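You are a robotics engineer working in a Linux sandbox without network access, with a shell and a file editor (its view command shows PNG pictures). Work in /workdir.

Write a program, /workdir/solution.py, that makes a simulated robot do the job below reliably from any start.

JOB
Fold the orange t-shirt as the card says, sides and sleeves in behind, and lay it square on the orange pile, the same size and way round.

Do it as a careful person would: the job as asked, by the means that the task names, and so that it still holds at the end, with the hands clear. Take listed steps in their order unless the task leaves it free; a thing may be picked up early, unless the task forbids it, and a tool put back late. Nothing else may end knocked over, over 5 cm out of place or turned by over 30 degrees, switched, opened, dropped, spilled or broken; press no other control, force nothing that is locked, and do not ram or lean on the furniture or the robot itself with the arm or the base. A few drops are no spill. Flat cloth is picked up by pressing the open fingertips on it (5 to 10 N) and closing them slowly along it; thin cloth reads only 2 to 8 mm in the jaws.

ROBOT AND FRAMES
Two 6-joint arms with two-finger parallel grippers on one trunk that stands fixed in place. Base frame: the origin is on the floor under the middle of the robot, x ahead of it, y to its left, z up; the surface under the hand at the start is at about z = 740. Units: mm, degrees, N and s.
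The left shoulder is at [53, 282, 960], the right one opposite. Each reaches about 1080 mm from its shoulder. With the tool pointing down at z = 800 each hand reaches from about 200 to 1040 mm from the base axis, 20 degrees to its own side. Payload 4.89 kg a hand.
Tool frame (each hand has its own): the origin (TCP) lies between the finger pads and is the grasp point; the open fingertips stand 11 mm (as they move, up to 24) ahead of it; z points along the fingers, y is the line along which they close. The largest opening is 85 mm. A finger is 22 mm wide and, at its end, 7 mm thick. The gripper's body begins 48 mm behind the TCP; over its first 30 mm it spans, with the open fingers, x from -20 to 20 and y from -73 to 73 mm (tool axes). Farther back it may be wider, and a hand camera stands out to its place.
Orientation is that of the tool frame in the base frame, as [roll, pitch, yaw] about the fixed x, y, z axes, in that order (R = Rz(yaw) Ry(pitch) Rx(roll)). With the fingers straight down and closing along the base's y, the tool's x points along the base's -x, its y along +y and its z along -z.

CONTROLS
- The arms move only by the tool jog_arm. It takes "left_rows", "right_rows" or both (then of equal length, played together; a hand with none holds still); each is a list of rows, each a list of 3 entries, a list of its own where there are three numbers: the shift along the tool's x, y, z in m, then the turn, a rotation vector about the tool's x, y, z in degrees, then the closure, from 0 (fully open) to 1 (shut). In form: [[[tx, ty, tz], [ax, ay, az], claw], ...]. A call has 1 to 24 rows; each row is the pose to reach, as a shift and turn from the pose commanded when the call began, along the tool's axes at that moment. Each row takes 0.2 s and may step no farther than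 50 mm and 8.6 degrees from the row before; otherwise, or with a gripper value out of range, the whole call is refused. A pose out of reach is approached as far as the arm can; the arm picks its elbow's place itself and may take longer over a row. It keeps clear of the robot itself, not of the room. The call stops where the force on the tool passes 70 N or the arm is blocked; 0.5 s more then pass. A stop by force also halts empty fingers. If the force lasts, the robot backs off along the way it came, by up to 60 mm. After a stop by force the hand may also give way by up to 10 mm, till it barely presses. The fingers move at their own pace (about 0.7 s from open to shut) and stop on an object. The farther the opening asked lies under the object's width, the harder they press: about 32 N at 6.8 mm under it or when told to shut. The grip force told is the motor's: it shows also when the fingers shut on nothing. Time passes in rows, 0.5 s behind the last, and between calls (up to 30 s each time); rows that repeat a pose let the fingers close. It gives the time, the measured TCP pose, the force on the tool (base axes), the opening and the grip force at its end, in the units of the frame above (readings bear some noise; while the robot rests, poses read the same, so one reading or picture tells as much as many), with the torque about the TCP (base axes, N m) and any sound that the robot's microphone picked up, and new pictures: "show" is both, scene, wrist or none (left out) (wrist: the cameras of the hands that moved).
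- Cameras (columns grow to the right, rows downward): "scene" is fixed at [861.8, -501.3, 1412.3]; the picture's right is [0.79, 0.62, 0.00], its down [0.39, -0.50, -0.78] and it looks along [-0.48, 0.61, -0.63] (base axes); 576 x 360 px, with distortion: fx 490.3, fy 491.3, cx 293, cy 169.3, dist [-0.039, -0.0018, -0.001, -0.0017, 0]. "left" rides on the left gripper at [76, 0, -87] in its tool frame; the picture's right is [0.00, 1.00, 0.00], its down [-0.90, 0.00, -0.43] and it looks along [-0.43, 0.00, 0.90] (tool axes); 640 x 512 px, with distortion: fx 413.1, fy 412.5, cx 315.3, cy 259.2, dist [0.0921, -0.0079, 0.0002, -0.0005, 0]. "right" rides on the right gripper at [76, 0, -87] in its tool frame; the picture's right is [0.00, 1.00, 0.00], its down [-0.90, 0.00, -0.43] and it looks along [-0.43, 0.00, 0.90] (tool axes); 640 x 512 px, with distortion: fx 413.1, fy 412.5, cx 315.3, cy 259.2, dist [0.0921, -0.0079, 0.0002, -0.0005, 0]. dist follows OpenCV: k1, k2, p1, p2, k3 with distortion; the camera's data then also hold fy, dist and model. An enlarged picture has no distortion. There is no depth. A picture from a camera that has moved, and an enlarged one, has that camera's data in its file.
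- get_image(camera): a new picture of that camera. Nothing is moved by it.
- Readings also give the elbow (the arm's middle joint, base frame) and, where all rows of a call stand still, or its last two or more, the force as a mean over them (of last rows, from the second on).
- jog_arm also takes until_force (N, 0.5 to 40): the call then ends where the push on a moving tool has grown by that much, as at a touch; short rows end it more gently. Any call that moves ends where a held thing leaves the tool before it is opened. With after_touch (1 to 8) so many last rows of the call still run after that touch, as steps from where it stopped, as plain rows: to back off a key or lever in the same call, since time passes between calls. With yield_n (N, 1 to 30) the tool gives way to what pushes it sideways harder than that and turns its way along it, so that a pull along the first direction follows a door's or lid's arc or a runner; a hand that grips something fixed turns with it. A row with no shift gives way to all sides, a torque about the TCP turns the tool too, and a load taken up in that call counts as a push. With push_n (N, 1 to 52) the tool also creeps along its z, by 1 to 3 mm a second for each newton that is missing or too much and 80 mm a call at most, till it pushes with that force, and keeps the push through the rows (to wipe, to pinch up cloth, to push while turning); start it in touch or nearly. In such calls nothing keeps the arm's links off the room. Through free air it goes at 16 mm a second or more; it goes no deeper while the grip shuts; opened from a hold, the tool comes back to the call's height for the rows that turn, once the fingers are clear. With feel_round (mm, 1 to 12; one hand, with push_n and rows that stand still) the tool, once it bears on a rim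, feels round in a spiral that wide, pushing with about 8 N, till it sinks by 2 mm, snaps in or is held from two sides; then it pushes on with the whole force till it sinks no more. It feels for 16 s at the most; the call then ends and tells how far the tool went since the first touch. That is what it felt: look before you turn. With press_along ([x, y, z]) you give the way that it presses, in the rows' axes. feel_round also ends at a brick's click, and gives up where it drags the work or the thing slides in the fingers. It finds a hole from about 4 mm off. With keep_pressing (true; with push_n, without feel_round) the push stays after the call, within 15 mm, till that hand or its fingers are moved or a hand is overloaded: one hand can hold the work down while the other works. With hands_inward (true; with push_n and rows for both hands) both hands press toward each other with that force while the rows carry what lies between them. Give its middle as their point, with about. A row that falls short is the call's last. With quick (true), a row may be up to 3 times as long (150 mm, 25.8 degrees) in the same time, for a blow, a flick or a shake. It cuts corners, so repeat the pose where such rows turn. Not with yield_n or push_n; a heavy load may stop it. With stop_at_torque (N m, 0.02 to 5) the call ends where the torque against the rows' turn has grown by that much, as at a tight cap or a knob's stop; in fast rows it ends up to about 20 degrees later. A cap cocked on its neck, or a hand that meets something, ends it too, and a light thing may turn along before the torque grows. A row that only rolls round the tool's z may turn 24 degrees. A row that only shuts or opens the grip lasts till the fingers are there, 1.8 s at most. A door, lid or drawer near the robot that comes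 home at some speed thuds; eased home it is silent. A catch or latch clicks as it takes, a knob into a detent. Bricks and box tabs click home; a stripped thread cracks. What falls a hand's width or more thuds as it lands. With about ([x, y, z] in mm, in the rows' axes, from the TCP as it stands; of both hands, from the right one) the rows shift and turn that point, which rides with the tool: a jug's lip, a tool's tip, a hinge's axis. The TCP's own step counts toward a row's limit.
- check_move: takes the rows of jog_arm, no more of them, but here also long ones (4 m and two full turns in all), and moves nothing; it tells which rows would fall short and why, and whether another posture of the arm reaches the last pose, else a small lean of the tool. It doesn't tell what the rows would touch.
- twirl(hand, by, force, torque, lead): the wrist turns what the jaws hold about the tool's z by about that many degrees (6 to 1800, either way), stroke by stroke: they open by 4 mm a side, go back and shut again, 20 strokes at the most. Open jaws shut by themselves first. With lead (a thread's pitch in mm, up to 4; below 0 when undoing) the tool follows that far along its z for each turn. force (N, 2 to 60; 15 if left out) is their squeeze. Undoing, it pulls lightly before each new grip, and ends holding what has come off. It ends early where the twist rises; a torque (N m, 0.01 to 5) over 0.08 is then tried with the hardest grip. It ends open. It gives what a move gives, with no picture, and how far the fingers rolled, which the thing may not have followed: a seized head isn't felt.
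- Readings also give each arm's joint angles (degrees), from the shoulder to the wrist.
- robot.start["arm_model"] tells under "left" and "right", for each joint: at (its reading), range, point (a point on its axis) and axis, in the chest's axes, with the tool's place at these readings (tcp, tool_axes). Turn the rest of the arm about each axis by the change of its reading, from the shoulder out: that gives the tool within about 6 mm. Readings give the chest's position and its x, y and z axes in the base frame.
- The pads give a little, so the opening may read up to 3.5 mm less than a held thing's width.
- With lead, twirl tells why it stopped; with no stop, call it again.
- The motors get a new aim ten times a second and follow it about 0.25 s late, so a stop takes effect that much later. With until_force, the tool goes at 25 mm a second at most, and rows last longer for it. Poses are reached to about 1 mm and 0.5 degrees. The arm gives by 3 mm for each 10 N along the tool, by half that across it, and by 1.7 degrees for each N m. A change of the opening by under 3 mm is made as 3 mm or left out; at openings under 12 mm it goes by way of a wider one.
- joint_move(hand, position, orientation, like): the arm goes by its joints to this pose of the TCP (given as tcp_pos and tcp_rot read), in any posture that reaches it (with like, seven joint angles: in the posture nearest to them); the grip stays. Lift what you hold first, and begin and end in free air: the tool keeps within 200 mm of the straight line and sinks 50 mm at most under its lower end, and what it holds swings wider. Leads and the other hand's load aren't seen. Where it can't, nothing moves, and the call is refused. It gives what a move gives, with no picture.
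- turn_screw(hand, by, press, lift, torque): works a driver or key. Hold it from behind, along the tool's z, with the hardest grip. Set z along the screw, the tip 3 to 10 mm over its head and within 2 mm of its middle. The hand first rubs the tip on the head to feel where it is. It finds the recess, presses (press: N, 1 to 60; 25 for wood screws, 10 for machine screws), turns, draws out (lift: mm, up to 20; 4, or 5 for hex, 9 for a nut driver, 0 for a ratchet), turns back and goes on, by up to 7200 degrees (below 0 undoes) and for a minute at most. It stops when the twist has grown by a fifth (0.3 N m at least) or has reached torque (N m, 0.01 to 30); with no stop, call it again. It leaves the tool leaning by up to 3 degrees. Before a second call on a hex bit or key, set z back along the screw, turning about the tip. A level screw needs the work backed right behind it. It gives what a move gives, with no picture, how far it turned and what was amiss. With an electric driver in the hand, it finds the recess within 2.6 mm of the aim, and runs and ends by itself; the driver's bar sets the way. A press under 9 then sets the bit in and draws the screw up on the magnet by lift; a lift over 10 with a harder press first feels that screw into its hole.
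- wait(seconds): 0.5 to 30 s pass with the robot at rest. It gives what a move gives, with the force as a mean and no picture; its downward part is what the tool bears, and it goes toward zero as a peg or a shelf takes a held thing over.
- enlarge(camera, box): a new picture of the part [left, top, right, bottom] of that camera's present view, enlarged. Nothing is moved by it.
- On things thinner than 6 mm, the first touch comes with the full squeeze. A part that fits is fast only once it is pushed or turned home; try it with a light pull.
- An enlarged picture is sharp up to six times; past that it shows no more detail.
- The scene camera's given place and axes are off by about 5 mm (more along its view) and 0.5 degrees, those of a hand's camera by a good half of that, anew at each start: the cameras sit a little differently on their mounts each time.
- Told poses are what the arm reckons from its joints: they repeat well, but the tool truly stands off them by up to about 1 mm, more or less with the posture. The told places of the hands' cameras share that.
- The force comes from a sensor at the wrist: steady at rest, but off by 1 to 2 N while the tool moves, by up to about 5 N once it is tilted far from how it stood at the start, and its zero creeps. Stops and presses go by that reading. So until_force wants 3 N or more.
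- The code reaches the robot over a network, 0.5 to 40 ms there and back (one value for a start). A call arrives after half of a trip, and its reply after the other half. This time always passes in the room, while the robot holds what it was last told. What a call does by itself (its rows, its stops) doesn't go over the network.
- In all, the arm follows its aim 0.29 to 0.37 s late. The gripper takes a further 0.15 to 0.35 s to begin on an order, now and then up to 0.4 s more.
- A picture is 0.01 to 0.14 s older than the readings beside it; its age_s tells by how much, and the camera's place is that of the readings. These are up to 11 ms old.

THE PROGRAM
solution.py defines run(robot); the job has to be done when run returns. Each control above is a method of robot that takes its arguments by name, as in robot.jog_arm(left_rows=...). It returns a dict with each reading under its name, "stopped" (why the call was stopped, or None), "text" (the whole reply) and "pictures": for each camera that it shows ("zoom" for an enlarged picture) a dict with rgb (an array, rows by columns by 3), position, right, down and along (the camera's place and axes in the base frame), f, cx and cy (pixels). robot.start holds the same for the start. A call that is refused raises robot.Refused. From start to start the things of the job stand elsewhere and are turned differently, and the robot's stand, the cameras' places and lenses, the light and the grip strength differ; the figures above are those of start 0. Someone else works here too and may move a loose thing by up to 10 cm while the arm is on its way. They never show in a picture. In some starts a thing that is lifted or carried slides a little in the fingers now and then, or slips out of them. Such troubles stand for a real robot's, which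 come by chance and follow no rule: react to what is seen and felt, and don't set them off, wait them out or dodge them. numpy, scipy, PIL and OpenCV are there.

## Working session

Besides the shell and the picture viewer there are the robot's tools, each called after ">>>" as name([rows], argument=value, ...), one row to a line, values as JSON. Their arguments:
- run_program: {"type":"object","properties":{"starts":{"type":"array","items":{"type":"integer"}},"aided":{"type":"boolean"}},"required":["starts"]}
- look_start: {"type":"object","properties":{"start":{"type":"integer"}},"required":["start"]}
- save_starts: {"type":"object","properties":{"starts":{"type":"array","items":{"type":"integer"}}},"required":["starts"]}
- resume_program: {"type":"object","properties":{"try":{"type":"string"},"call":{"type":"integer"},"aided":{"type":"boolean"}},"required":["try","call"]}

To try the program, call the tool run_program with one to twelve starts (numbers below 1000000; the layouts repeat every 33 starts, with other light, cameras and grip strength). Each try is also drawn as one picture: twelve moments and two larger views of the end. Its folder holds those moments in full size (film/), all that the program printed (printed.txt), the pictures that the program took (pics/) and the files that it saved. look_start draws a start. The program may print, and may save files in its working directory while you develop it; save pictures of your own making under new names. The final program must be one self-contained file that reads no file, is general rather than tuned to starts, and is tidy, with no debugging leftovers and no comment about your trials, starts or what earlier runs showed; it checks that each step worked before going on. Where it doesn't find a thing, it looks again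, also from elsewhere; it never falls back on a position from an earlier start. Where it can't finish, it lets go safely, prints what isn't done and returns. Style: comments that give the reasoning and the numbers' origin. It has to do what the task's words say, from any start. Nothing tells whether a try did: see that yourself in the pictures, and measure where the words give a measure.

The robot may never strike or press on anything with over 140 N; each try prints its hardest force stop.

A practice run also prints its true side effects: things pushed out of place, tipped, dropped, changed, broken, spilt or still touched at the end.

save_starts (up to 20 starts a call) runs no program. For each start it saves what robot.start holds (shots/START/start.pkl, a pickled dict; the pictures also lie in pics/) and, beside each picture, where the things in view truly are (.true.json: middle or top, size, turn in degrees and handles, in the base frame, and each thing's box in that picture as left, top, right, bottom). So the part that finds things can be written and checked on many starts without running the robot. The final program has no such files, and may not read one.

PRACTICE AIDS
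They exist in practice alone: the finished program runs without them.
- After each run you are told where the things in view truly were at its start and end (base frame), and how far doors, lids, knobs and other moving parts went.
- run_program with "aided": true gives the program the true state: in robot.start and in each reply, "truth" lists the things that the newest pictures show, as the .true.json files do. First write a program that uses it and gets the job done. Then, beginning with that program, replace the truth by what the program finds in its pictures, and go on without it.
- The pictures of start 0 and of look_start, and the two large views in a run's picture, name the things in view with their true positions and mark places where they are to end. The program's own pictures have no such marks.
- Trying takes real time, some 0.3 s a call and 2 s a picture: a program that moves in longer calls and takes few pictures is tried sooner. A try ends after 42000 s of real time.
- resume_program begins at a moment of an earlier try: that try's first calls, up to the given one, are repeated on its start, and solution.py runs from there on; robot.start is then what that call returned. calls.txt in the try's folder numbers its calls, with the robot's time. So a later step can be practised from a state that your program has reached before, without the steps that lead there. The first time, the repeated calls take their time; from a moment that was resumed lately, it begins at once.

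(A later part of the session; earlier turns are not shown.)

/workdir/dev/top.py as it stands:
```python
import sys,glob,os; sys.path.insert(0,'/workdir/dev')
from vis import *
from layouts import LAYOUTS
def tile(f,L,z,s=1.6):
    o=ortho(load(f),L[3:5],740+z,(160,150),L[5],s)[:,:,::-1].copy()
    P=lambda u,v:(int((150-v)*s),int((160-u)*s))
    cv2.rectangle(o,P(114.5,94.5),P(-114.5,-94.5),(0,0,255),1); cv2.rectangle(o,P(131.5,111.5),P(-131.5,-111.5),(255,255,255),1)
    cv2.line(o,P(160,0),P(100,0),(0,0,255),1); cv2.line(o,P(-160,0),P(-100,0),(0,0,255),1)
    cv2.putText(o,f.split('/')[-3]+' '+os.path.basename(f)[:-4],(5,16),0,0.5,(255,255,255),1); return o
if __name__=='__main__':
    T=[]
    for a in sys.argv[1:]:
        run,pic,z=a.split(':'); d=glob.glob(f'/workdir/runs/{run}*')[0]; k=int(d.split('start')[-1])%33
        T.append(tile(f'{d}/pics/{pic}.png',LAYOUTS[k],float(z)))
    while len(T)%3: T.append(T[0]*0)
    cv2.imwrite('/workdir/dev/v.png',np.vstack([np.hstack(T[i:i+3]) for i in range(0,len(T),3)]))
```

```bash
cd /workdir && sed -n 640,960p src/main.py; cat dev/build.py
```

```text
                    return
        raise Trouble('the pile was not found')

    def calibrate(self):
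        """The cameras err by up to 5 mm at the table. Turned three ways over the shirt, they show how."""
        middle = self.shirt(*middle_of(OPEN_SHIRT.corners))
        looks = [self.arms.views({hand: [eye(hand, middle, 480.0, SIDE[hand] * apart, -SIDE[hand] * yaw)] for hand in HANDS}, quick=True)
                 for yaw, apart in ((140, 170.0), (70, 230.0), (0, 150.0))]
        for hand, views in zip(HANDS, zip(*looks)):
            self.arms.camera_offset[hand] = camera_offset(views, self.shirt, OPEN_SHIRT.corners, OPEN_SHIRT.height)
        self.recognise([(OPEN_SHIRT, self.shirt)], [self.arms.view(hand) for hand in HANDS])

    def recognise(self, guesses, views=None):
        """Look at the shirt and take on the (stage, frame) that it fits best."""
        stage, frame = guesses[0]
        for height, apart in ((480.0, 150.0), (560.0, 220.0), (420.0, 180.0)):
            self.views = views or self.look(frame(*middle_of(stage.corners)), height, apart)
            views = None
            found = []
            for stage, guess in guesses:
                frame = search(self.views, stage.corners, guess.yaw + np.arange(-24, 25, 6), self.pile)
                frame = fit(self.views, frame, stage.corners, stage.height)
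                found.append((mismatch(self.views, frame, stage.corners, stage.height), stage, frame))
            wrong, stage, frame = min(found, key=lambda entry: entry[0])
            if wrong < 0.15:
                self.stage, self.shirt = stage, frame
                return
        raise Trouble(f'nothing on the table looks like the {guesses[0][0].name}')

    # -------- taking hold and letting go

    def pinch(self, grips, push=7, deeper=6.0):
        """Take hold of the shirt's edges, after a last look from just above them.

        A hand that comes up empty tries again with a `deeper` bite. Gives the grips that held.
        """
        views = self.arms.views({hand: [shifted(closing(grip)[0], height * Z) for height in (90, 35)] for hand, grip in grips.items()})
        if mismatch(views, self.shirt, self.stage.corners, self.stage.height, slack=12.0) > 0.25:
            raise Trouble('the shirt is no longer where it was seen')
        held = {}
        for attempt in range(3):
            trying = {hand: grip._replace(bite=grip.bite + attempt * deeper) for hand, grip in grips.items() if hand not in held}
            poses = {hand: closing(grip) for hand, grip in trying.items()}
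            if attempt:
                self.arms.move({hand: [shifted(self.arms.pose(hand), 25 * Z)] + [shifted(poses[hand][0], 30 * Z)] * 3 for hand in poses})
            self.arms.move({hand: [shifted(poses[hand][0], 12 * Z), poses[hand][0]] for hand in poses}, step=25.0)
            self.arms.move({hand: poses[hand][:1] * 3 + poses[hand] for hand in poses}, push_n=push)
            held.update({hand: grip for hand, grip in trying.items() if self.arms.holds(hand)})
            if len(held) == len(grips):
                return held
        raise Trouble('the fingers got no hold of the cloth')

    def check_hold(self, hands):
        for hand in hands:
            if not self.arms.holds(hand):
                raise Trouble(f'the {hand} hand holds no cloth')

    def let_go(self, hands, way, opening, slide):
        self.arms.move({hand: leaving(self.arms.pose(hand), way, opening, slide) for hand in hands})

    def back_off(self):
        """Let go of whatever is held, where it is, and raise both hands."""
        try:
            poses = {hand: self.arms.pose(hand) for hand in HANDS}
            self.arms.move({hand: [shifted(pose, np.clip(TABLE + 180 - pose.tip[2], 0, up) * Z + SIDE[hand] * out * Y)
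                                   ._replace(opening=max(pose.opening, 40))
                                   for up, out in ((1, 0), (2, 0), (3, 0), (4, 0), (45, 0), (180, 60))]
                            for hand, pose in poses.items()}, step=30.0)
        except Trouble as trouble:
            print('While backing off:', trouble)

    # -------- the steps; each gives the stage and frame that it should have left

    def side_grips(self, side, frame):
        """The cuff and the hem's corner. The arm of this side reaches over the other, to the sleeve."""
        out = side * frame.V
        return {hand: Grip(self.shirt(u, side * v), out, leaning(upright(frame.yaw), out, 5), bite, 12.0, 3.0)
                for hand, (u, v), bite in zip(HANDS[::side], (CUFF, HEM_CORNER), (24.0, 20.0))}

    def room_needed(self):
        """How far to draw the open shirt along DRAW, to have table under the finger that will stand
        17 mm behind the hem, and to let the hands, 50 mm wide, pass the pile. 0 if there is room."""
        _, _, strip = grid(self.shirt, (-45, -5), (-70, 71), 1.0, 0.0)
        behind = 5 + ((sum(view.at(strip) for view in self.views) < 0).mean(1) > 0.9).sum()
        for far in np.arange(0.0, 100.0, 5.0):
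            shirt = self.shirt.moved(*far * DRAW[:2])
            u, v = self.pile.local(shirt(*(np.array([CUFF, HEM_CORNER]) * (1, -1)).T))
            gaps = np.hypot(np.maximum(abs(u) - PILE_SIZE[0] / 2, 0), np.maximum(abs(v) - PILE_SIZE[1] / 2, 0))
            if gaps.min() > 50 and behind + far * DRAW[0] > 24:
                break
        return far and far + 20  # the sleeve straightens before the shirt follows

    def draw_aside(self, far):
        self.draws += 1
        grips = self.pinch(self.side_grips(1, self.shirt))
        way, out = heading(self.shirt.yaw + bearing(DRAW)), self.shirt.V
        # The fingers come to trail the edge, so that it lies flat again when they open.
        self.arms.move({hand: [Pose(grip.edge - grip.bite * out + share * far * way + 6 * Z, leaning(grip.R, out, 20 * share), 0)
                               for share in np.linspace(0, 1, 9)[1:]] for hand, grip in grips.items()})
        self.outcome = OPEN_SHIRT, self.shirt.moved(*far * DRAW[:2])
        self.let_go(HANDS, out, 20.0, 30.0)

    def fold_side(self, side):
        crease = self.shirt.moved(0, side * AT_HEM, side * bearing((SHOULDER, AT_SHOULDER - AT_HEM)))
        out = side * crease.V
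        grips = self.pinch(self.side_grips(side, crease))
        runs = {hand: (grip.edge - crease.origin) @ out - grip.bite for hand, grip in grips.items()}
        self.outcome = (ONE_SIDE if side > 0 else STRIP), self.shirt
        # At the end the fingers trail the edge so that it lies flat; the sleeve's hand, far out, less.
        self.arms.move({hand: fold_path(grips[hand].edge + (1.5 - grips[hand].bite) * out, -out, runs[hand], max(runs.values()),
                                        upright(crease.yaw), (-5, lean), 12.0, 16)
                        for hand, lean in zip(HANDS[::side], (15.0, 25.0))})
        self.let_go(HANDS, -out, 20.0, 30.0)

    def fold_hem(self):
        shirt = self.shirt
        spread = AT_HEM - 16  # the fingers, 22 mm wide, stay just inside the side creases
        R = {hand: upright(shirt.yaw - SIDE[hand] * 90) for hand in HANDS}  # cameras outward
        # The gap is narrow, as the table may end a finger's width behind the hem.
        grips = self.pinch({hand: Grip(shirt(0, SIDE[hand] * spread), -shirt.U, leaning(R[hand], -shirt.U, 10), 21.0, 10.0, 3.0)
                            for hand in HANDS})
        runs = {hand: CREASE - grip.bite + 2 for hand, grip in grips.items()}
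        self.outcome = PACKET, shirt.moved(CREASE, 0)
        self.arms.move({hand: fold_path(shirt(CREASE - run, SIDE[hand] * spread), shirt.U, run, max(runs.values()), R[hand], (-10, 15), 20.0, 20)
                        for hand, run in runs.items()})
        self.let_go(HANDS, shirt.U, 20.0, 30.0)

    def measure_packet(self):
        """The frame with its origin right on the crease, and the packet's length."""
        crease, collar = packet_ends(self.views, self.shirt, PACKET.height)
        return self.shirt.moved(crease, 0), collar - crease

    def turn_round(self):
        """Slide the packet round like a trailer: pushed sideways at its crease, it turns about a
        point 160 mm behind it, and that point can only be drawn straight after the crease."""
        packet, _ = self.measure_packet()
        packet = Frame(packet(), wrapped(packet.yaw + 90) - 90)
        axle = packet(160, 0)
        final = np.clip(self.pile.yaw, -10, 10) - 180
        # The goal lies between the arms and near enough for both, but the crease (185 mm from that
        # point at its corners) stays on the table, and the collar (115 mm) clear of the pile.
        beside_pile = self.pile(*np.meshgrid(*[(-size / 2, size / 2) for size in PILE_SIZE]))[..., 1].max()
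        goal = np.array([max(520.0, self.nearest + 175), max(-30.0, beside_pile + 135)])
        course = np.clip(bearing(axle[:2] - goal), packet.yaw - 30, min(packet.yaw + 30, 24))
        pull = max(60.0, (axle[0] - goal[0]) / heading(course)[0])
        # Clockwise, so that the hand passes on the side away from the pile.
        legs = [(final, 45, 28)]
        if packet.yaw > -55:  # else an earlier try has drawn it in and begun the turn
            legs = [(course, 40, 5), (course, pull - 40, int(pull / 35))] + legs
        self.arms.move({'right': [PARKED['right']]}, quick=True)
        self.pinch({'left': Grip(packet(), -packet.U, along_crease(packet.yaw + 180, 1, 20), 24.0, 22.0, 6.0)})
        poses, yaw = [], packet.yaw
        for goal, length, count in legs:
            for yaw in np.linspace(yaw, goal, count + 1)[1:]:
                axle = axle - heading(yaw) * length / count
                packet = Frame(axle, yaw).moved(-160, 0)
                poses.append(Pose(packet(21, 0, 10), along_crease(yaw + 180, 1, 20), 0))
        try:
            self.arms.move({'left': poses})
        finally:  # the packet has turned as far as the hand has
            hand = self.arms.pose('left')
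            self.shirt = Frame(hand.tip, bearing(hand.R[:, 0]) + 90).moved(-21, 0)
        self.let_go(['left'], -packet.U, 34.0, 40.0)

    def lay_on_pile(self):
        packet, length = self.measure_packet()
        self.locate_pile()
        if shortfall(self.pile, (-20, 7.5)):  # with the hands leaning farther, the packet lands askew
            self.shove_pile(shortfall(self.pile, (-10, 5)))
            self.locate_pile()
        here = Frame(packet(), wrapped(packet.yaw + 180))  # heading as it will lie, face up

        def carry(points, step, show=None):
            rows = [at_corners(*point)[0] for point in points]
            self.arms.move({hand: [row[hand] for row in rows] for hand in HANDS}, step=step, show=show)
            self.check_hold(HANDS)

        self.pinch({hand: Grip(here(0, SIDE[hand] * SPREAD), here.U, along_crease(here.yaw, SIDE[hand], 12, ASIDE[hand]), 36.0, 16.0, 6.0)
                    for hand in HANDS}, push=9, deeper=0)
        # Peel it off the table, back over itself.
        carry([(here, *point) for point in ((-36, 40, 12), (-60, 130, 5), (-120, 200, 0), (-150, HANGING, 0))], 35.0)
        # Beside the pile, and with upright hands, the cameras see its print past the hanging packet.
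        here = here.moved(-150, 0)
        beside = next((v for v in range(90, 300, 30) if at_corners(self.pile.moved(FAR, v), 0, HANGING, 0, STANCES[:1])[1]), 300)
        for goal in (self.pile.moved(FAR, beside), self.pile.moved(FAR + 50, beside + 120)):
            carry([(frame, 0, HANGING, 0) for frame in frames_between(here, goal)], 42.0, 'wrist')
            here = goal
            pile, whole = find_pile([self.arms.view(hand) for hand in HANDS])
            if whole:
                if np.linalg.norm(pile.origin - self.pile.origin) > 20:  # more than this slanting view errs
                    self.pile = pile
                break
        carry([(frame, 0, HANGING, SLANT) for frame in frames_between(here, self.pile.moved(FAR, 0))[1:]], 30.0)
        # By a near pile the left wrist would lean into the right arm; keep 8 degrees clear of that.
        ease = next((ease for ease in range(0, 30, 5) if self.can_drape(self.drape(length, ease - 8))), 30)
        carry(self.drape(length, ease), 22.0)
        self.laid = True
        self.let_go(HANDS, -self.pile.U, 34.0, 40.0)

    def drape(self, length, ease):
        """The collar sinks past the far edge (end on to the pile it would curl under) and is drawn
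        up over it, which smooths both layers. The crease comes to lie 25 mm beyond the fingertips."""
        return [(self.pile, u, PILE_HEIGHT + height, lean) for u, height, lean in (
            (FAR, 200, SLANT), (FAR - 5, 180, SLANT), (70, 160, SLANT), (25, 128, SLANT + ease / 2),
            (-20, 88, SLANT + ease), (-58, 50, ease - 28), (25 - length / 2, 18, ease - 25))]

    def can_drape(self, points):
        rows = [at_corners(*point)[0] for point in points]
        away = {hand: leaving(rows[-1][hand], -self.pile.U, 34.0, 40.0)[3:] for hand in HANDS}
        return self.arms.can_follow(rows + [dict(zip(HANDS, poses)) for poses in zip(*away.values())])

    def shove_pile(self, far):
        """Slide the pile that far to its left (below 0: right), both fingertips against its lowest piece."""
        side = -np.sign(far)
        R = along_crease(self.pile.yaw, side, 0, 20)  # tipped away, so that only the tips touch
        touch = side * (PILE_SIZE[1] / 2 + 10)         # half a finger's width from its side

        def at(v, height):
            return Pose(self.pile(0, v, height), R, OPEN)

        self.arms.move({'right': [at(touch + 25 * side, 160)], 'left': [PARKED['left']]}, quick=True)
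        self.arms.move({'right': [at(touch + 25 * side, 30), at(touch + 25 * side, 8)]}, step=30.0)
        self.arms.move({'right': [at(touch + far, 8)] * 2}, step=15.0)
        self.arms.move({'right': [at(touch + far + 30 * side, 12), at(touch + far + 30 * side, 160)]})
        self.shoved += far
        self.pile = self.pile.moved(0, far)

    def inspect(self):
        """See by its print whether the new piece lies face up and square on the pile."""
        for height in (340.0, 420.0):
            top, whole = find_print(self.view_of_pile(height), PILE_HEIGHT + 26)
            if whole:
                break
        else:
            raise Trouble('the print on top of the pile does not show in full')
        # The hem fold puts its print 11 mm nearer the middle than that of the other pieces.
        u, v = self.pile.local(top(-11))
        askew = wrapped(top.yaw - self.pile.yaw)
        report = f'it lies {u:.0f} mm along and {v:.0f} mm across from the middle of the pile, turned by {askew:.0f} degrees'
        if max(abs(u), abs(v)) + np.radians(abs(askew)) * PILE_SIZE[1] / 2 > 17:
            raise Trouble(report)
        print(f'The shirt is folded; {report}.')

    # -------- the whole

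    def next_step(self):
        if self.stage is OPEN_SHIRT:
            far = self.room_needed() if self.draws < 2 else 0
            return self.draw_aside(far) if far else self.fold_side(1)
        if self.stage is ONE_SIDE:
            return self.fold_side(-1)
        if self.stage is STRIP:
            return self.fold_hem()
        if abs(wrapped(self.shirt.yaw)) < 150:
            return self.turn_round()
        return self.lay_on_pile()

    def do(self):
        troubles = 0
        while True:
            self.outcome = None
            try:
                self.next_step()
            except Trouble as trouble:
                troubles += 1
                print(f'Trouble with the {self.stage.name}: {trouble}')
                self.back_off()
                if troubles > TRIES:
                    raise
            if self.laid:
                return self.inspect()
            self.recognise([guess for guess in (self.outcome, (self.stage, self.shirt)) if guess])


def run(robot):
    job = Job(robot)
    try:
        job.survey()
        job.do()
    except Trouble as trouble:
        print(f'Not done: the shirt is not neatly on its pile ({trouble}).')
        job.back_off()
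    try:
        if job.shoved:
            job.shove_pile(-job.shoved)
    except Trouble as trouble:
        print(f'Not done: the pile is not back in its place ({trouble}).')
        job.back_off()
import sys,glob
s=''.join(open(f).read() for f in sorted(glob.glob('/workdir/src/*.py')))
for extra in sys.argv[1:]: s+='\n\n'+open('/workdir/dev/'+extra+'.py').read()
open('/workdir/solution.py','w').write(s); compile(s,'solution.py','exec'); print(len(s.split('\n')),'lines')
```

```bash
cd /workdir && python3 dev/build.py && cat dev/log.py && cat dev/end.py && cat dev/stereo.py && ls runs | tail -3
```

```text
928 lines
# ---- practice logging
def _truth(r, name='orange t-shirt'):
    T = r.get('truth') or []
    T = T['things'] if isinstance(T, dict) else T
    return [t for t in T if t['name'] == name]
_S = {'calls': 0, 'pile': None}
def _tell(job, F, tag):
    r = job.arms.reading; uv = lambda p: [int(round(a)) for a in (*F.local(np.array(p)), p[2] - TABLE)]
    t = _truth(r)
    if t:
        t = t[0]; print(f'      {tag} truth own', [uv(c) for c in t['own_corners']], 'neck', uv(t['neck']), 'corners', [uv(c) for c in t['corners']], 'top', t['top_z'] - TABLE)
    P = _truth(r, 'folded orange t-shirt')
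    if P:
        p = max(P, key=lambda t: t['centre'][2])
        if p['centre'][2] > 785: _S['pile'] = Frame(p['centre'], wrapped(p['yaw'] + 90))
def _wrap(name, after):
    f = getattr(Job, name)
    def g(self, *a, **k):
        out = f(self, *a, **k); after(self, out, *a); return out
    setattr(Job, name, g)
def _state(job):
    r = job.arms.reading
    return f"t {r['time_s']} call {_S['calls']} " + ' '.join(f"{h[0]}: w {r[h + '_opening']} g {r[h + '_grasp_force']} F {r[h + '_wrist_force']}" for h in HANDS)
def _rec(job, out, *a):
    pts, ns = border(job.stage.corners); off = edge_offsets(job.views, job.shirt, pts, ns, job.stage.height, 20)
    cut = np.r_[0, np.nonzero(np.abs(np.diff(ns, axis=0)).sum(1) > 1e-6)[0] + 1, len(pts)]; txt = ''
    for a, b in zip(cut, cut[1:]):
        if b - a > 15: txt += ' ' + str([None if np.isnan(c).all() else int(round(np.nanmedian(c))) for c in np.array_split(off[a:b], 5)]).replace(' ', '')
    print('SEEN', job.stage.name, np.round(job.shirt.origin[:2], 1), round(job.shirt.yaw, 1), _state(job).split(' l:')[0], 'edges', txt); _tell(job, job.shirt, 'seen')
_wrap('recognise', _rec)
_wrap('pinch', lambda job, out, *a: print('   pinched', _state(job)))
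_let_go = Job.let_go
def _lg(job, *a): print('   holds', _state(job)); _let_go(job, *a)
Job.let_go = _lg
_wrap('measure_packet', lambda job, out: (print('   packet', np.round(out[0].origin[:2], 1), round(out[0].yaw, 1), 'length %.1f' % out[1]), _tell(job, out[0], 'packet')))
_mismatch = mismatch
def mismatch(views, frame, corners, height, slack=9.0):
    m = _mismatch(views, frame, corners, height, slack); g = fit(views, frame, corners, height)
    print('      mismatch %.2f' % m, 'refit', np.round([*frame.local(g(*middle_of(corners))) - middle_of(corners), g.yaw - frame.yaw], 1) if slack != 9 else '')
    return m
_find_print = find_print
def find_print(view, height):
    f, whole = _find_print(view, height); T = _S['pile']
    print('      print', whole, None if f is None else np.round([*f.origin[:2], f.yaw], 1), '' if f is None or T is None else 'err %s' % np.round([*T.local(f.origin), f.yaw - T.yaw], 1))
    return f, whole
_move = Arms.move
def _counted(robot):
    class R:
        Refused = robot.Refused; start = robot.start
        def __getattr__(s, n):
            def f(**k):
                _S['calls'] += 1; r = getattr(robot, n)(**k)
                for l in r['text'].split('\n'):
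                    if 'short by' in l or 'sound' in l: print('   !!', l[:250])
                P = _truth(r, 'folded orange t-shirt')
                if P and max(t['centre'][2] for t in P) > 785:
                    p = max(P, key=lambda t: t['centre'][2]); _S['pile'] = Frame(p['centre'], wrapped(p['yaw'] + 90))
                return r
            return f
    return R()
def stereo(job, P, tag):
    import pickle
    base = eye('right', P(0, 0, 80), 280.0); pics = []
    for dx, dy in ((0, 0), (-70, 0), (0, 70), (-10, -70), (50, 10)):
        v = job.arms.views({'right': [shifted(base, dx * X + dy * Y)], 'left': [PARKED['left']]}, quick=True)[0]
        pics.append(dict(v.camera, position=v.place()))
    pickle.dump(dict(pics=pics, frame=(*P.origin[:2], P.yaw)), open(f'stereo_{tag}.pkl', 'wb'))
def inspect(job):
    P = _S['pile'] or job.pile
    stereo(job, P, 'z'); _tell(job, P, 'END')
    job.arms.views({'left': [Pose(P(0, 290, 110), leaning(upright(P.yaw - 90), P.V, 35), OPEN)], 'right': [eye('right', P(0, 0, 80), 300.0)]}, quick=True)
_run = run
_init = Job.__init__
def _keep(self, robot): _init(self, robot); _S['job'] = self
Job.__init__ = _keep
def run(robot):
    _run(_counted(robot))
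    try: inspect(_S['job'])
    except Trouble as t: print('inspect', t)
_wrap('calibrate', lambda job, out: print('   offsets', [np.round(job.arms.camera_offset[h], 1).tolist() for h in HANDS]))
_wrap('room_needed', lambda job, out: print('   room', out))
_wrap('shove_pile', lambda job, out, far: print('   shoved', far, _state(job)))
import sys,glob,os; sys.path.insert(0,'/workdir/dev')
from top import *
T=[]
for a in sys.argv[1:]:
  for d in sorted(glob.glob(f'/workdir/runs/{a}*'),key=os.path.getmtime):
    k=int(d.split('start')[-1])%33
    r=sorted(glob.glob(d+'/pics/*_right.png'))[-1]; l=sorted(glob.glob(d+'/pics/*_left.png'))[-1]
    t=tile(r,LAYOUTS[k],80,1.3); s=cv2.imread(l)[::-1,::-1][50:250,140:500]; s=cv2.resize(s,(t.shape[1],int(200*t.shape[1]/360)))
    T.append(np.vstack([t,s]))
n=min(4,len(T))
while len(T)%n: T.append(T[0]*0)
cv2.imwrite('/workdir/dev/v.png',np.vstack([np.hstack(T[i:i+n]) for i in range(0,len(T),n)]))
import sys,glob,os,pickle; sys.path.insert(0,'/workdir/dev')
from vis import *
from scipy.ndimage import median_filter
def heights(f,s=1.0):
    cache=f[:-4]+'.npz'
    if os.path.exists(cache): d=np.load(cache); return d['H'],d['im']
    D=pickle.load(open(f,'rb')); x,y,yaw=D['frame']; P=[{k:(np.array(v) if isinstance(v,list) else v) for k,v in p.items()} for p in D['pics']]
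    for p in P:
        g=np.log(p['rgb'].astype('f4').sum(2)+30); g=cv2.GaussianBlur(g,(0,0),0.8)-cv2.GaussianBlur(g,(0,0),6); p['col']=p['rgb']; p['rgb']=g
    zs=np.arange(-12,116,1.0); C=[]
    for z in zs:
        I=[ortho(p,(x,y),740+z,(150,130),yaw,s) for p in P]; B=lambda a: cv2.GaussianBlur(a,(0,0),4.0)
        N=[a/np.sqrt(B(a*a)+1e-6) for a in I]
        c=np.array([B(N[i]*N[j]) for i in range(len(N)) for j in range(i)]); C.append(np.sort(c,0)[3:].mean(0))
    C=np.array(C); col=ortho(dict(P[0],rgb=P[0]['col']),(x,y),740+80,(150,130),yaw,s).astype('f4'); warm=((col[...,0]-col[...,2])/(col[...,0]+col[...,2]+1)>0.2)&(col[...,0]>70)
    cs,_=cv2.findContours(warm.astype('u1'),cv2.RETR_EXTERNAL,cv2.CHAIN_APPROX_NONE); m=np.zeros(warm.shape,'u1'); cv2.drawContours(m,[max(cs,key=cv2.contourArea)],-1,1,-1)
    C=np.array([cv2.GaussianBlur(c,(0,0),3.0) for c in C]); lo=np.searchsorted(zs,56)
    H=median_filter(zs[lo+C[lo:].argmax(0)],7); H[m==0]=np.nan
    np.savez(cache,H=H,im=col.astype('u1')); return H,col.astype('u1')
def measures(H):
    m=np.isfinite(H); inner=cv2.erode(m.astype('u1'),np.ones((13,13),'u1'))>0; h=H[inner]
    r,c=np.nonzero(m); u,v=150-r,130-c; rows=[i for i in np.unique(r) if 150-i<u.max()-30 and 150-i>u.min()+8]
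    L=np.array([130-np.nonzero(m[i])[0].min() for i in rows]); R=np.array([130-np.nonzero(m[i])[0].max() for i in rows])
    rect=cv2.minAreaRect(np.c_[c,r].astype('f4'))
    return f'u {u.min()}..{u.max()} v {v.min()}..{v.max()} out L{L.max()-np.median(L):.0f} R{np.median(R)-R.min():.0f} fill {m.sum()/rect[1][0]/rect[1][1]:.2f}', f'median {np.median(h):.0f} p90 {np.percentile(h,90):.0f} max {np.percentile(h,99.5):.0f}'
if __name__=='__main__':
    T=[]
    for a in sys.argv[1:]:
        for f in sorted(glob.glob(f'/workdir/runs/{a}*/**/stereo_*.pkl',recursive=True)):
            H,im=heights(f); t=measures(H); name=f.split('/')[3]+' '+f.split('_')[-1][:-4]; print(name,*t)
            c=cv2.applyColorMap(np.clip((np.nan_to_num(H)-62)*255/44,0,255).astype('u1'),cv2.COLORMAP_TURBO); c[~np.isfinite(H)]=0
            o=im[:,:,::-1].copy()
            for q in (o,c): cv2.rectangle(q,(130-94,150-114),(130+94,150+114),(255,255,255),1)
            cv2.putText(o,name,(3,14),0,0.45,(255,255,255),1); cv2.putText(c,t[1],(3,14),0,0.45,(255,255,255),1); T.append(np.vstack([o[:280],c[:280]]))
    n=min(6,len(T))
    while len(T)%n: T.append(T[0]*0)
    cv2.imwrite('/workdir/dev/v.png',np.vstack([np.hstack(T[i:i+n]) for i in range(0,len(T),n)]))
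043_start32
043_start5
043_start9
```

>>> run_program(starts=[101,112])

```text
start 101: the program ran to its end; ended at 115 s after 42 calls; force stops 0; side effects: none; picture: runs/044_start101/film.png
truly, at the start (base frame, mm): orange t-shirt middle [619.0, 65.0, 742.0], its own corners (two of the hem, then the upper outer ends) [[425.0, -144.0, 742.0], [359.0, 183.0, 742.0], [682.0, 335.0, 743.0], [781.0, -160.0, 743.0]], the middle of its top edge [818.0, 105.0, 742.0], 100% lying open; folded orange t-shirt middle [639.0, -355.0, 792.0], turned -95.0 degrees; folded orange t-shirt middle [645.0, -353.0, 771.0], turned -93.0 degrees; folded orange t-shirt middle [639.0, -361.0, 750.0], turned -96.0 degrees
truly, at the end (base frame, mm): orange t-shirt middle [627.0, -352.0, 815.0], its own corners (two of the hem, then the upper outer ends) [[713.0, -337.0, 814.0], [701.0, -380.0, 819.0], [672.0, -285.0, 827.0], [667.0, -420.0, 816.0]], the middle of its top edge [743.0, -360.0, 804.0], 26% lying open; folded orange t-shirt middle [639.0, -355.0, 792.0], turned -95.0 degrees; folded orange t-shirt middle [645.0, -353.0, 771.0], turned -93.0 degrees; folded orange t-shirt middle [639.0, -361.0, 750.0], turned -96.0 degrees
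The shirt is folded; it lies -2 mm along and 1 mm across from the middle of the pile, turned by -0 degrees.

start 112: the program ran to its end; ended at 145 s after 54 calls; force stops 0; side effects: none; picture: runs/044_start112/film.png
truly, at the start (base frame, mm): orange t-shirt middle [553.0, 73.0, 742.0], its own corners (two of the hem, then the upper outer ends) [[328.0, -102.0, 742.0], [315.0, 231.0, 742.0], [658.0, 330.0, 743.0], [678.0, -175.0, 743.0]], the middle of its top edge [756.0, 81.0, 742.0], 100% lying open; folded orange t-shirt middle [646.0, -420.0, 792.0], turned -88.0 degrees; folded orange t-shirt middle [653.0, -413.0, 771.0], turned -87.0 degrees; folded orange t-shirt middle [647.0, -421.0, 750.0], turned -89.0 degrees
truly, at the end (base frame, mm): orange t-shirt middle [640.0, -419.0, 815.0], its own corners (two of the hem, then the upper outer ends) [[733.0, -383.0, 807.0], [733.0, -437.0, 807.0], [682.0, -353.0, 820.0], [684.0, -479.0, 816.0]], the middle of its top edge [756.0, -418.0, 804.0], 26% lying open; folded orange t-shirt middle [645.0, -420.0, 792.0], turned -88.0 degrees; folded orange t-shirt middle [653.0, -413.0, 771.0], turned -87.0 degrees; folded orange t-shirt middle [647.0, -421.0, 750.0], turned -89.0 degrees
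The shirt is folded; it lies 5 mm along and -3 mm across from the middle of the pile, turned by -3 degrees.
```

View /workdir/runs/044_start112/film.png

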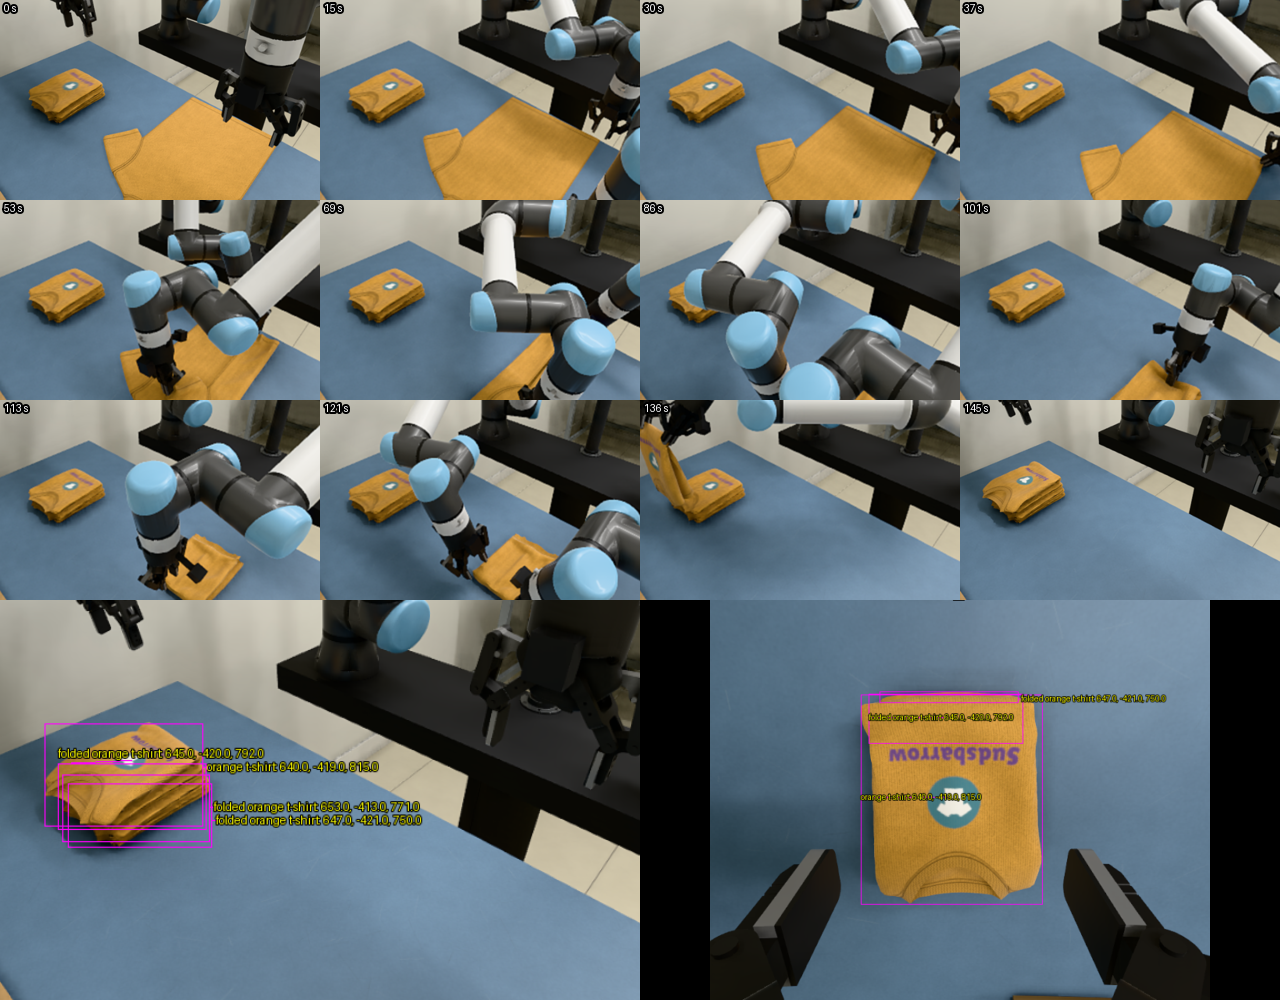

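```bash
cd /workdir && cp solution.py dev/fallback_044.py && ls runs/044_start112 runs/044_start112/film runs/044_start112/pics && cat runs/044_start112/calls.txt | cut -c1-150
```

```text
runs/044_start112:
calls.txt
film
film.png
pics
printed.txt
solution.py

runs/044_start112/film:
00_0s.png
01_15s.png
02_30s.png
03_37s.png
04_53s.png
05_69s.png
06_86s.png
07_101s.png
08_113s.png
09_121s.png
10_136s.png
11_145s.png

runs/044_start112/pics:
000_left.json
000_left.png
000_right.json
000_right.png
000_scene.json
000_scene.png
001_left.json
001_left.png
001_right.json
001_right.png
002_left.json
002_left.png
002_right.json
002_right.png
003_left.json
003_left.png
003_right.json
003_right.png
005_left.json
005_left.png
005_right.json
005_right.png
006_left.json
006_left.png
006_right.json
006_right.png
007_left.json
007_left.png
007_right.json
007_right.png
014_left.json
014_left.png
014_right.json
014_right.png
015_left.json
015_left.png
015_right.json
015_right.png
022_left.json
022_left.png
022_right.json
022_right.png
023_left.json
023_left.png
023_right.json
023_right.png
030_left.json
030_left.png
030_right.json
030_right.png
031_left.json
031_left.png
031_right.json
031_right.png
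038_left.json
038_left.png
038_right.json
038_right.png
039_left.json
039_left.png
039_right.json
039_right.png
046_left.json
046_left.png
046_right.json
046_right.png
049_left.json
049_left.png
058_left.json
058_left.png
058_right.json
058_right.png
059_left.json
059_left.png
059_right.json
059_right.png
060_left.json
060_left.png
060_right.json
060_right.png
066_left.json
066_left.png
066_right.json
066_right.png
072_left.json
072_left.png
072_right.json
072_right.png
1 1.7 s jog_arm
2 4.6 s jog_arm
3 6.5 s jog_arm
4 8.4 s jog_arm
5 10.4 s jog_arm
6 15.4 s jog_arm
7 16.5 s jog_arm
8 19.8 s jog_arm
9 22.1 s jog_arm
10 24.4 s jog_arm
11 26.3 s jog_arm
12 30.3 s jog_arm
13 31.4 s jog_arm
14 34.8 s jog_arm
15 37.0 s jog_arm
16 39.3 s jog_arm
17 41.7 s jog_arm
18 44.9 s jog_arm
19 46.0 s jog_arm
20 49.3 s jog_arm
21 53.3 s jog_arm
22 55.6 s jog_arm
23 57.5 s jog_arm
24 60.6 s jog_arm
25 61.7 s jog_arm
26 65.0 s jog_arm
27 68.9 s jog_arm
28 71.2 s jog_arm
29 73.2 s jog_arm
30 76.8 s jog_arm
31 77.9 s jog_arm
32 81.2 s jog_arm
33 85.9 s jog_arm
34 88.2 s jog_arm
35 90.3 s jog_arm
36 92.5 s jog_arm
37 96.2 s jog_arm
38 97.3 s jog_arm
39 101.2 s jog_arm
40 106.7 s jog_arm
41 110.4 s jog_arm
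42 112.7 s jog_arm
43 114.8 s jog_arm
44 116.8 s jog_arm
45 120.6 s jog_arm
46 121.7 s jog_arm
47 125.8 s jog_arm
48 128.7 s jog_arm
49 133.0 s jog_arm
50 136.3 s jog_arm
51 136.4 s check_move
52 140.3 s jog_arm
53 142.6 s jog_arm
54 144.9 s jog_arm
```

```bash
cd /workdir && python3 dev/build.py log && python3 -c "print([132+k for k in (1,3,4,6,7,9,10,11,12,14,15,16)], [132+k for k in (18,19,20,21,22,23,24,25,27,28,29,30,31)])"
```

```text
1012 lines
[133, 135, 136, 138, 139, 141, 142, 143, 144, 146, 147, 148] [150, 151, 152, 153, 154, 155, 156, 157, 159, 160, 161, 162, 163]
```

>>> run_program(starts=[133,135,136,138,139,141,142,143,144,146,147,148], aided=true)

```text
start 133: the program ran to its end; ended at 124 s after 48 calls; force stops 0; side effects: none; picture: runs/045_start133/film.png
truly, at the start (base frame, mm): orange t-shirt middle [662.0, 5.0, 742.0], its own corners (two of the hem, then the upper outer ends) [[423.0, -151.0, 742.0], [439.0, 182.0, 742.0], [789.0, 251.0, 743.0], [765.0, -253.0, 743.0]], the middle of its top edge [865.0, -5.0, 742.0], 100% lying open; folded orange t-shirt middle [548.0, -481.0, 792.0], turned -87.0 degrees; folded orange t-shirt middle [555.0, -472.0, 771.0], turned -85.0 degrees; folded orange t-shirt middle [550.0, -481.0, 750.0], turned -88.0 degrees
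truly, at the end (base frame, mm): orange t-shirt middle [537.0, -481.0, 815.0], its own corners (two of the hem, then the upper outer ends) [[622.0, -451.0, 807.0], [627.0, -500.0, 808.0], [576.0, -417.0, 822.0], [588.0, -541.0, 818.0]], the middle of its top edge [654.0, -476.0, 804.0], 26% lying open; folded orange t-shirt middle [548.0, -481.0, 792.0], turned -87.0 degrees; folded orange t-shirt middle [555.0, -472.0, 771.0], turned -85.0 degrees; folded orange t-shirt middle [550.0, -481.0, 750.0], turned -88.0 degrees
all 17 edges  [2,2,0,1,0] [0,0,1,2,2] [-2,-2,-1,-1,-1]
      seen truth own [[8, -3, 10], [8, 15, 14], [350, -67, 9], [356, 69, 14]] neck [433, -4, 2] corners [[426, 83, 12], [2, 77, 9], [2, -75, 2], [429, -86, 4]] top 21.0
      mismatch 0.02 refit [0.2 2.4 0.2]
   pinched t 51.8 call 20 l: w 5.8 g 3.1 F [-2.3, -0.1, 6.1] r: w 7.2 g 3.9 F [-2.2, -0.4, 6.5]
   holds t 56.5 call 21 l: w 3.6 g 25.5 F [-1.1, 0.1, 0.5] r: w 3.2 g 25.7 F [-1.5, 0.0, 1.1]
      mismatch 0.00 refit 
      mismatch 0.39 refit 
SEEN folded packet [655.6   9.2] -2.7 t 60.9 call 23 edges  [3,2,1,0,0] [0,0,0,3,7] [-2,0,0,0,-2]
      seen truth own [[206, -2, 4], [201, 14, 4], [126, -67, 8], [129, 69, 11]] neck [207, -2, 1] corners [[197, 86, 7], [4, 78, 7], [9, -87, 18], [204, -85, 4]] top 37.0
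   packet [656.3   9.1] -2.7 length 213.2
      packet truth own [[205, -2, 4], [200, 14, 4], [125, -67, 8], [128, 69, 11]] neck [206, -2, 1] corners [[197, 86, 7], [3, 78, 7], [8, -87, 18], [203, -85, 4]] top 37.0
      mismatch 0.00 refit [1.2 0.7 2.2]
   pinched t 71.6 call 27 l: w 7.2 g 15.7 F [-1.8, -1.8, 7.1] r: w 85.3 g 0.0 F [-0.1, -0.1, -0.2]
   holds t 80.8 call 29 l: w 4.7 g 25.3 F [-1.5, 1.3, 1.7] r: w 85.3 g 0.1 F [-0.5, 0.0, 0.4]
      mismatch 0.00 refit 
SEEN folded packet [757.   19.4] 188.2 t 85.2 call 31 edges  [2,2,0,-1,-1] [0,0,0,0,2] [0,1,3,4,2]
      seen truth own [[204, 0, 4], [200, 14, 3], [130, -66, 8], [134, 71, 12]] neck [210, -1, 2] corners [[8, 78, 4], [7, -80, 16], [209, -82, 6], [199, 89, 6]] top 36.0
   packet [758.8  19.6] 188.2 length 223.0
      packet truth own [[206, 0, 4], [202, 14, 3], [132, -66, 8], [135, 71, 12]] neck [212, -1, 2] corners [[10, 78, 4], [8, -80, 16], [211, -82, 6], [200, 89, 6]] top 36.0
      print True [ 547.3 -480.6    4. ] err [-0.6  0.4  1. ]
      mismatch 0.01 refit [ 2.8 -0.2  1.6]
   pinched t 96.3 call 35 l: w 7.2 g 18.7 F [2.2, -0.6, 9.7] r: w 8.3 g 18.5 F [2.2, -1.0, 8.4]
      print True [ 550.3 -475.4    4.5] err [2.6 5.4 1.5]
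      print False [ 547.9 -462.7    0. ] err [ 0.9 18.3 -3. ]
   holds t 109.8 call 40 l: w 6.8 g 17.7 F [1.6, -0.8, 0.8] r: w 7.6 g 16.8 F [0.5, -0.5, 0.9]
      print True [ 559.9 -480.9    1.7] err [11.9 -0.5 -1.3]
The shirt is folded; it lies 2 mm along and -1 mm across from the middle of the pile, turned by -2 degrees.
      END truth own [[75, 26, 67], [78, -23, 68], [31, 62, 82], [37, -62, 78]] neck [106, -1, 64] corners [[97, -91, 68], [101, 91, 69], [-106, 80, 82], [-107, -81, 74]] top 93.0

start 135: the program ran to its end; ended at 124 s after 48 calls; force stops 0; side effects: none; picture: runs/045_start135/film.png
truly, at the start (base frame, mm): orange t-shirt middle [637.0, -23.0, 742.0], its own corners (two of the hem, then the upper outer ends) [[370.0, -123.0, 742.0], [457.0, 199.0, 742.0], [814.0, 191.0, 743.0], [682.0, -296.0, 743.0]], the middle of its top edge [833.0, -76.0, 742.0], 100% lying open; folded orange t-shirt middle [605.0, -465.0, 792.0], turned -110.0 degrees; folded orange t-shirt middle [610.0, -463.0, 771.0], turned -108.0 degrees; folded orange t-shirt middle [602.0, -465.0, 750.0], turned -111.0 degrees
truly, at the end (base frame, mm): orange t-shirt middle [598.0, -462.0, 815.0], its own corners (two of the hem, then the upper outer ends) [[696.0, -467.0, 810.0], [679.0, -521.0, 804.0], [655.0, -416.0, 816.0], [614.0, -523.0, 826.0]], the middle of its top edge [710.0, -497.0, 804.0], 27% lying open; folded orange t-shirt middle [605.0, -465.0, 792.0], turned -110.0 degrees; folded orange t-shirt middle [610.0, -463.0, 771.0], turned -108.0 degrees; folded orange t-shirt middle [602.0, -465.0, 750.0], turned -111.0 degrees
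2  41.8] -16.1 t 43.7 call 17 edges  [8,3,0,0,0] [-1,-1,1,2,2] [0,-2,-2,-3,-4]
      seen truth own [[9, -6, 14], [5, 21, 7], [340, -61, 16], [354, 65, 14]] neck [432, 3, 2] corners [[429, 85, 6], [5, 85, 11], [0, -75, 10], [424, -85, 10]] top 22.0
      mismatch 0.00 refit [ 1.1 -4.6 -2.2]
   pinched t 52.1 call 20 l: w 6.5 g 4.3 F [-3.1, 1.2, 7.1] r: w 7.3 g 2.4 F [-1.6, 2.3, 6.0]
   holds t 56.7 call 21 l: w 3.1 g 24.5 F [-0.7, 0.5, 1.2] r: w 3.6 g 24.5 F [-0.6, -0.3, 1.2]
      mismatch 0.00 refit 
      mismatch 0.51 refit 
SEEN folded packet [631.7 -20.7] -16.4 t 61.2 call 23 edges  [2,1,1,0,-1] [0,0,1,2,3] [-1,-1,0,0,-2]
      seen truth own [[205, -3, 5], [211, 14, 8], [114, -63, 13], [127, 65, 14]] neck [204, 3, 2] corners [[201, 85, 3], [8, 83, 13], [1, -81, 18], [197, -86, 8]] top 37.0
   packet [632.7 -20.9] -16.4 length 212.2
      packet truth own [[204, -3, 5], [210, 14, 8], [113, -63, 13], [126, 65, 14]] neck [203, 3, 2] corners [[200, 85, 3], [7, 83, 13], [0, -81, 18], [196, -86, 8]] top 37.0
      mismatch 0.01 refit [1.3 3.5 1.5]
   pinched t 71.2 call 27 l: w 6.8 g 12.2 F [-1.7, -1.0, 7.7] r: w 85.3 g 0.0 F [0.0, 0.2, 0.0]
   holds t 80.4 call 29 l: w 4.4 g 25.1 F [-0.4, 2.4, 1.9] r: w 85.3 g 0.0 F [-0.1, 0.4, 0.0]
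      mismatch 0.00 refit 
SEEN folded packet [714.9 -27.4] 162.8 t 84.7 call 31 edges  [0,-1,-1,-1,0] [-1,0,0,0,-1] [3,1,0,0,0]
      seen truth own [[205, -6, 4], [212, 11, 7], [120, -65, 13], [134, 64, 13]] neck [210, 2, 2] corners [[4, -75, 19], [204, -87, 10], [205, 83, 3], [13, 81, 16]] top 34.0
   packet [715.4 -27.5] 162.8 length 220.7
      packet truth own [[205, -6, 4], [213, 11, 7], [121, -65, 13], [134, 64, 13]] neck [210, 2, 2] corners [[5, -75, 19], [204, -87, 10], [205, 83, 3], [13, 81, 16]] top 34.0
      print True [ 603.3 -465.9  -19.3] err [-1.3 -1.5  0.7]
      mismatch 0.02 refit [ 4.  -1.3  0.3]
   pinched t 96.0 call 35 l: w 7.5 g 19.6 F [2.2, -0.2, 9.2] r: w 7.5 g 16.3 F [1.9, -2.0, 9.1]
      print True [ 611.3 -457.4  -18.7] err [3.3 9.3 1.3]
      print False None 
   holds t 110.1 call 40 l: w 6.8 g 17.4 F [1.5, -0.8, 1.3] r: w 6.8 g 13.0 F [1.3, 1.3, -1.3]
      print True [ 617.  -471.9  -18.5] err [13.6 -2.4  1.5]
The shirt is folded; it lies 4 mm along and -1 mm across from the middle of the pile, turned by 1 degrees.
      END truth own [[86, 29, 70], [89, -27, 64], [30, 63, 76], [28, -51, 86]] neck [110, 6, 64] corners [[97, 97, 67], [-108, 77, 81], [-104, -86, 77], [104, -82, 65]] top 96.0

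start 136: the program ran to its end; ended at 119 s after 48 calls; force stops 0; side effects: none; picture: runs/045_start136/film.png
truly, at the start (base frame, mm): orange t-shirt middle [699.0, 91.0, 742.0], its own corners (two of the hem, then the upper outer ends) [[472.0, -82.0, 742.0], [463.0, 251.0, 742.0], [807.0, 346.0, 743.0], [821.0, -158.0, 743.0]], the middle of its top edge [902.0, 97.0, 742.0], 100% lying open; folded orange t-shirt middle [514.0, -279.0, 792.0], turned -90.0 degrees; folded orange t-shirt middle [522.0, -273.0, 771.0], turned -89.0 degrees; folded orange t-shirt middle [514.0, -282.0, 750.0], turned -91.0 degrees
truly, at the end (base frame, mm): orange t-shirt middle [510.0, -276.0, 816.0], its own corners (two of the hem, then the upper outer ends) [[589.0, -240.0, 824.0], [598.0, -317.0, 808.0], [548.0, -217.0, 824.0], [553.0, -327.0, 820.0]], the middle of its top edge [620.0, -273.0, 804.0], 27% lying open; folded orange t-shirt middle [514.0, -279.0, 792.0], turned -90.0 degrees; folded orange t-shirt middle [522.0, -273.0, 771.0], turned -89.0 degrees; folded orange t-shirt middle [514.0, -282.0, 750.0], turned -91.0 degrees
[0,0,2,5,7] [-2,-2,-2,-2,-1]
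      seen truth own [[13, -1, 10], [8, 26, 10], [343, -58, 17], [357, 65, 12]] neck [433, -2, 2] corners [[425, -89, 10], [431, 81, 5], [3, 78, 5], [2, -80, 13]] top 24.0
      mismatch 0.00 refit [ 2.5  0.  -0. ]
   pinched t 49.8 call 20 l: w 5.5 g 2.6 F [-1.7, -1.3, 6.6] r: w 5.5 g 3.1 F [-1.5, 0.0, 5.3]
   holds t 54.5 call 21 l: w 3.9 g 25.4 F [0.2, -0.7, 0.6] r: w 3.5 g 25.9 F [-0.1, 0.5, 0.4]
      mismatch 0.00 refit 
      mismatch 0.40 refit 
SEEN folded packet [694.1  93.5] 0.8 t 58.8 call 23 edges  [4,3,1,0,0] [0,0,2,3,5] [-1,-1,0,0,0]
      seen truth own [[205, 2, 5], [215, 21, 4], [115, -58, 12], [128, 66, 10]] neck [203, 0, 2] corners [[196, -90, 8], [206, 77, 18], [1, 80, 21], [3, -86, 18]] top 35.0
   packet [694.6  93.5] 0.8 length 214.2
      packet truth own [[204, 2, 5], [215, 21, 4], [115, -58, 12], [127, 66, 10]] neck [202, 0, 2] corners [[195, -90, 8], [205, 77, 18], [1, 80, 21], [2, -86, 18]] top 35.0
      mismatch 0.00 refit [-2.3 -1.2  0.6]
   pinched t 69.5 call 27 l: w 6.6 g 14.1 F [-2.9, 1.0, 6.0] r: w 85.0 g 0.1 F [0.1, -0.1, -0.1]
   holds t 78.6 call 29 l: w 4.3 g 26.1 F [0.3, 0.7, 1.0] r: w 85.0 g 0.1 F [-0.2, -0.4, -0.1]
      mismatch 0.00 refit 
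SEEN folded packet [790.6  40.6] 185.1 t 82.9 call 31 edges  [2,2,0,-1,0] [0,0,1,1,1] [0,0,1,1,0]
      seen truth own [[205, 3, 5], [216, 24, 5], [119, -57, 12], [131, 67, 11]] neck [207, 2, 2] corners [[3, 82, 18], [4, -78, 17], [202, -86, 11], [207, 81, 16]] top 35.0
   packet [790.6  40.6] 185.1 length 218.9
      packet truth own [[205, 3, 5], [216, 24, 5], [119, -57, 12], [131, 67, 11]] neck [207, 2, 2] corners [[3, 82, 18], [4, -78, 17], [202, -86, 11], [207, 81, 16]] top 35.0
      print True [ 5.138e+02 -2.785e+02  5.000e-01] err [-0.2  0.5  0.5]
      mismatch 0.01 refit [1.2 0.2 0.9]
   pinched t 93.5 call 35 l: w 6.6 g 15.4 F [2.6, 1.2, 8.8] r: w 6.2 g 21.8 F [2.7, 1.7, 9.0]
      print True [ 515.5 -275.6    1.1] err [1.5 3.4 1.1]
      print False [ 514.9 -258.9    0. ] err [ 0.9 20.1  0. ]
   holds t 106.2 call 40 l: w 6.2 g 13.6 F [0.7, 0.6, 1.8] r: w 5.9 g 20.0 F [1.4, 0.8, 0.2]
      print True [ 5.277e+02 -2.774e+02 -1.000e-01] err [13.7  1.6 -0.1]
The shirt is folded; it lies 3 mm along and 1 mm across from the middle of the pile, turned by -1 degrees.
      END truth own [[75, 39, 84], [84, -38, 68], [34, 62, 84], [39, -48, 80]] neck [106, 6, 64] corners [[104, -85, 72], [102, 97, 76], [-104, 78, 76], [-99, -83, 88]] top 96.0

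start 138: the program ran to its end; ended at 140 s after 57 calls; force stops 0; side effects: none; picture: runs/045_start138/film.png
truly, at the start (base frame, mm): orange t-shirt middle [621.0, -25.0, 742.0], its own corners (two of the hem, then the upper outer ends) [[400.0, -205.0, 742.0], [380.0, 128.0, 742.0], [721.0, 234.0, 743.0], [751.0, -270.0, 743.0]], the middle of its top edge [824.0, -13.0, 742.0], 100% lying open; folded orange t-shirt middle [703.0, -498.0, 792.0], turned -63.0 degrees; folded orange t-shirt middle [705.0, -496.0, 771.0], turned -62.0 degrees; folded orange t-shirt middle [703.0, -504.0, 750.0], turned -65.0 degrees
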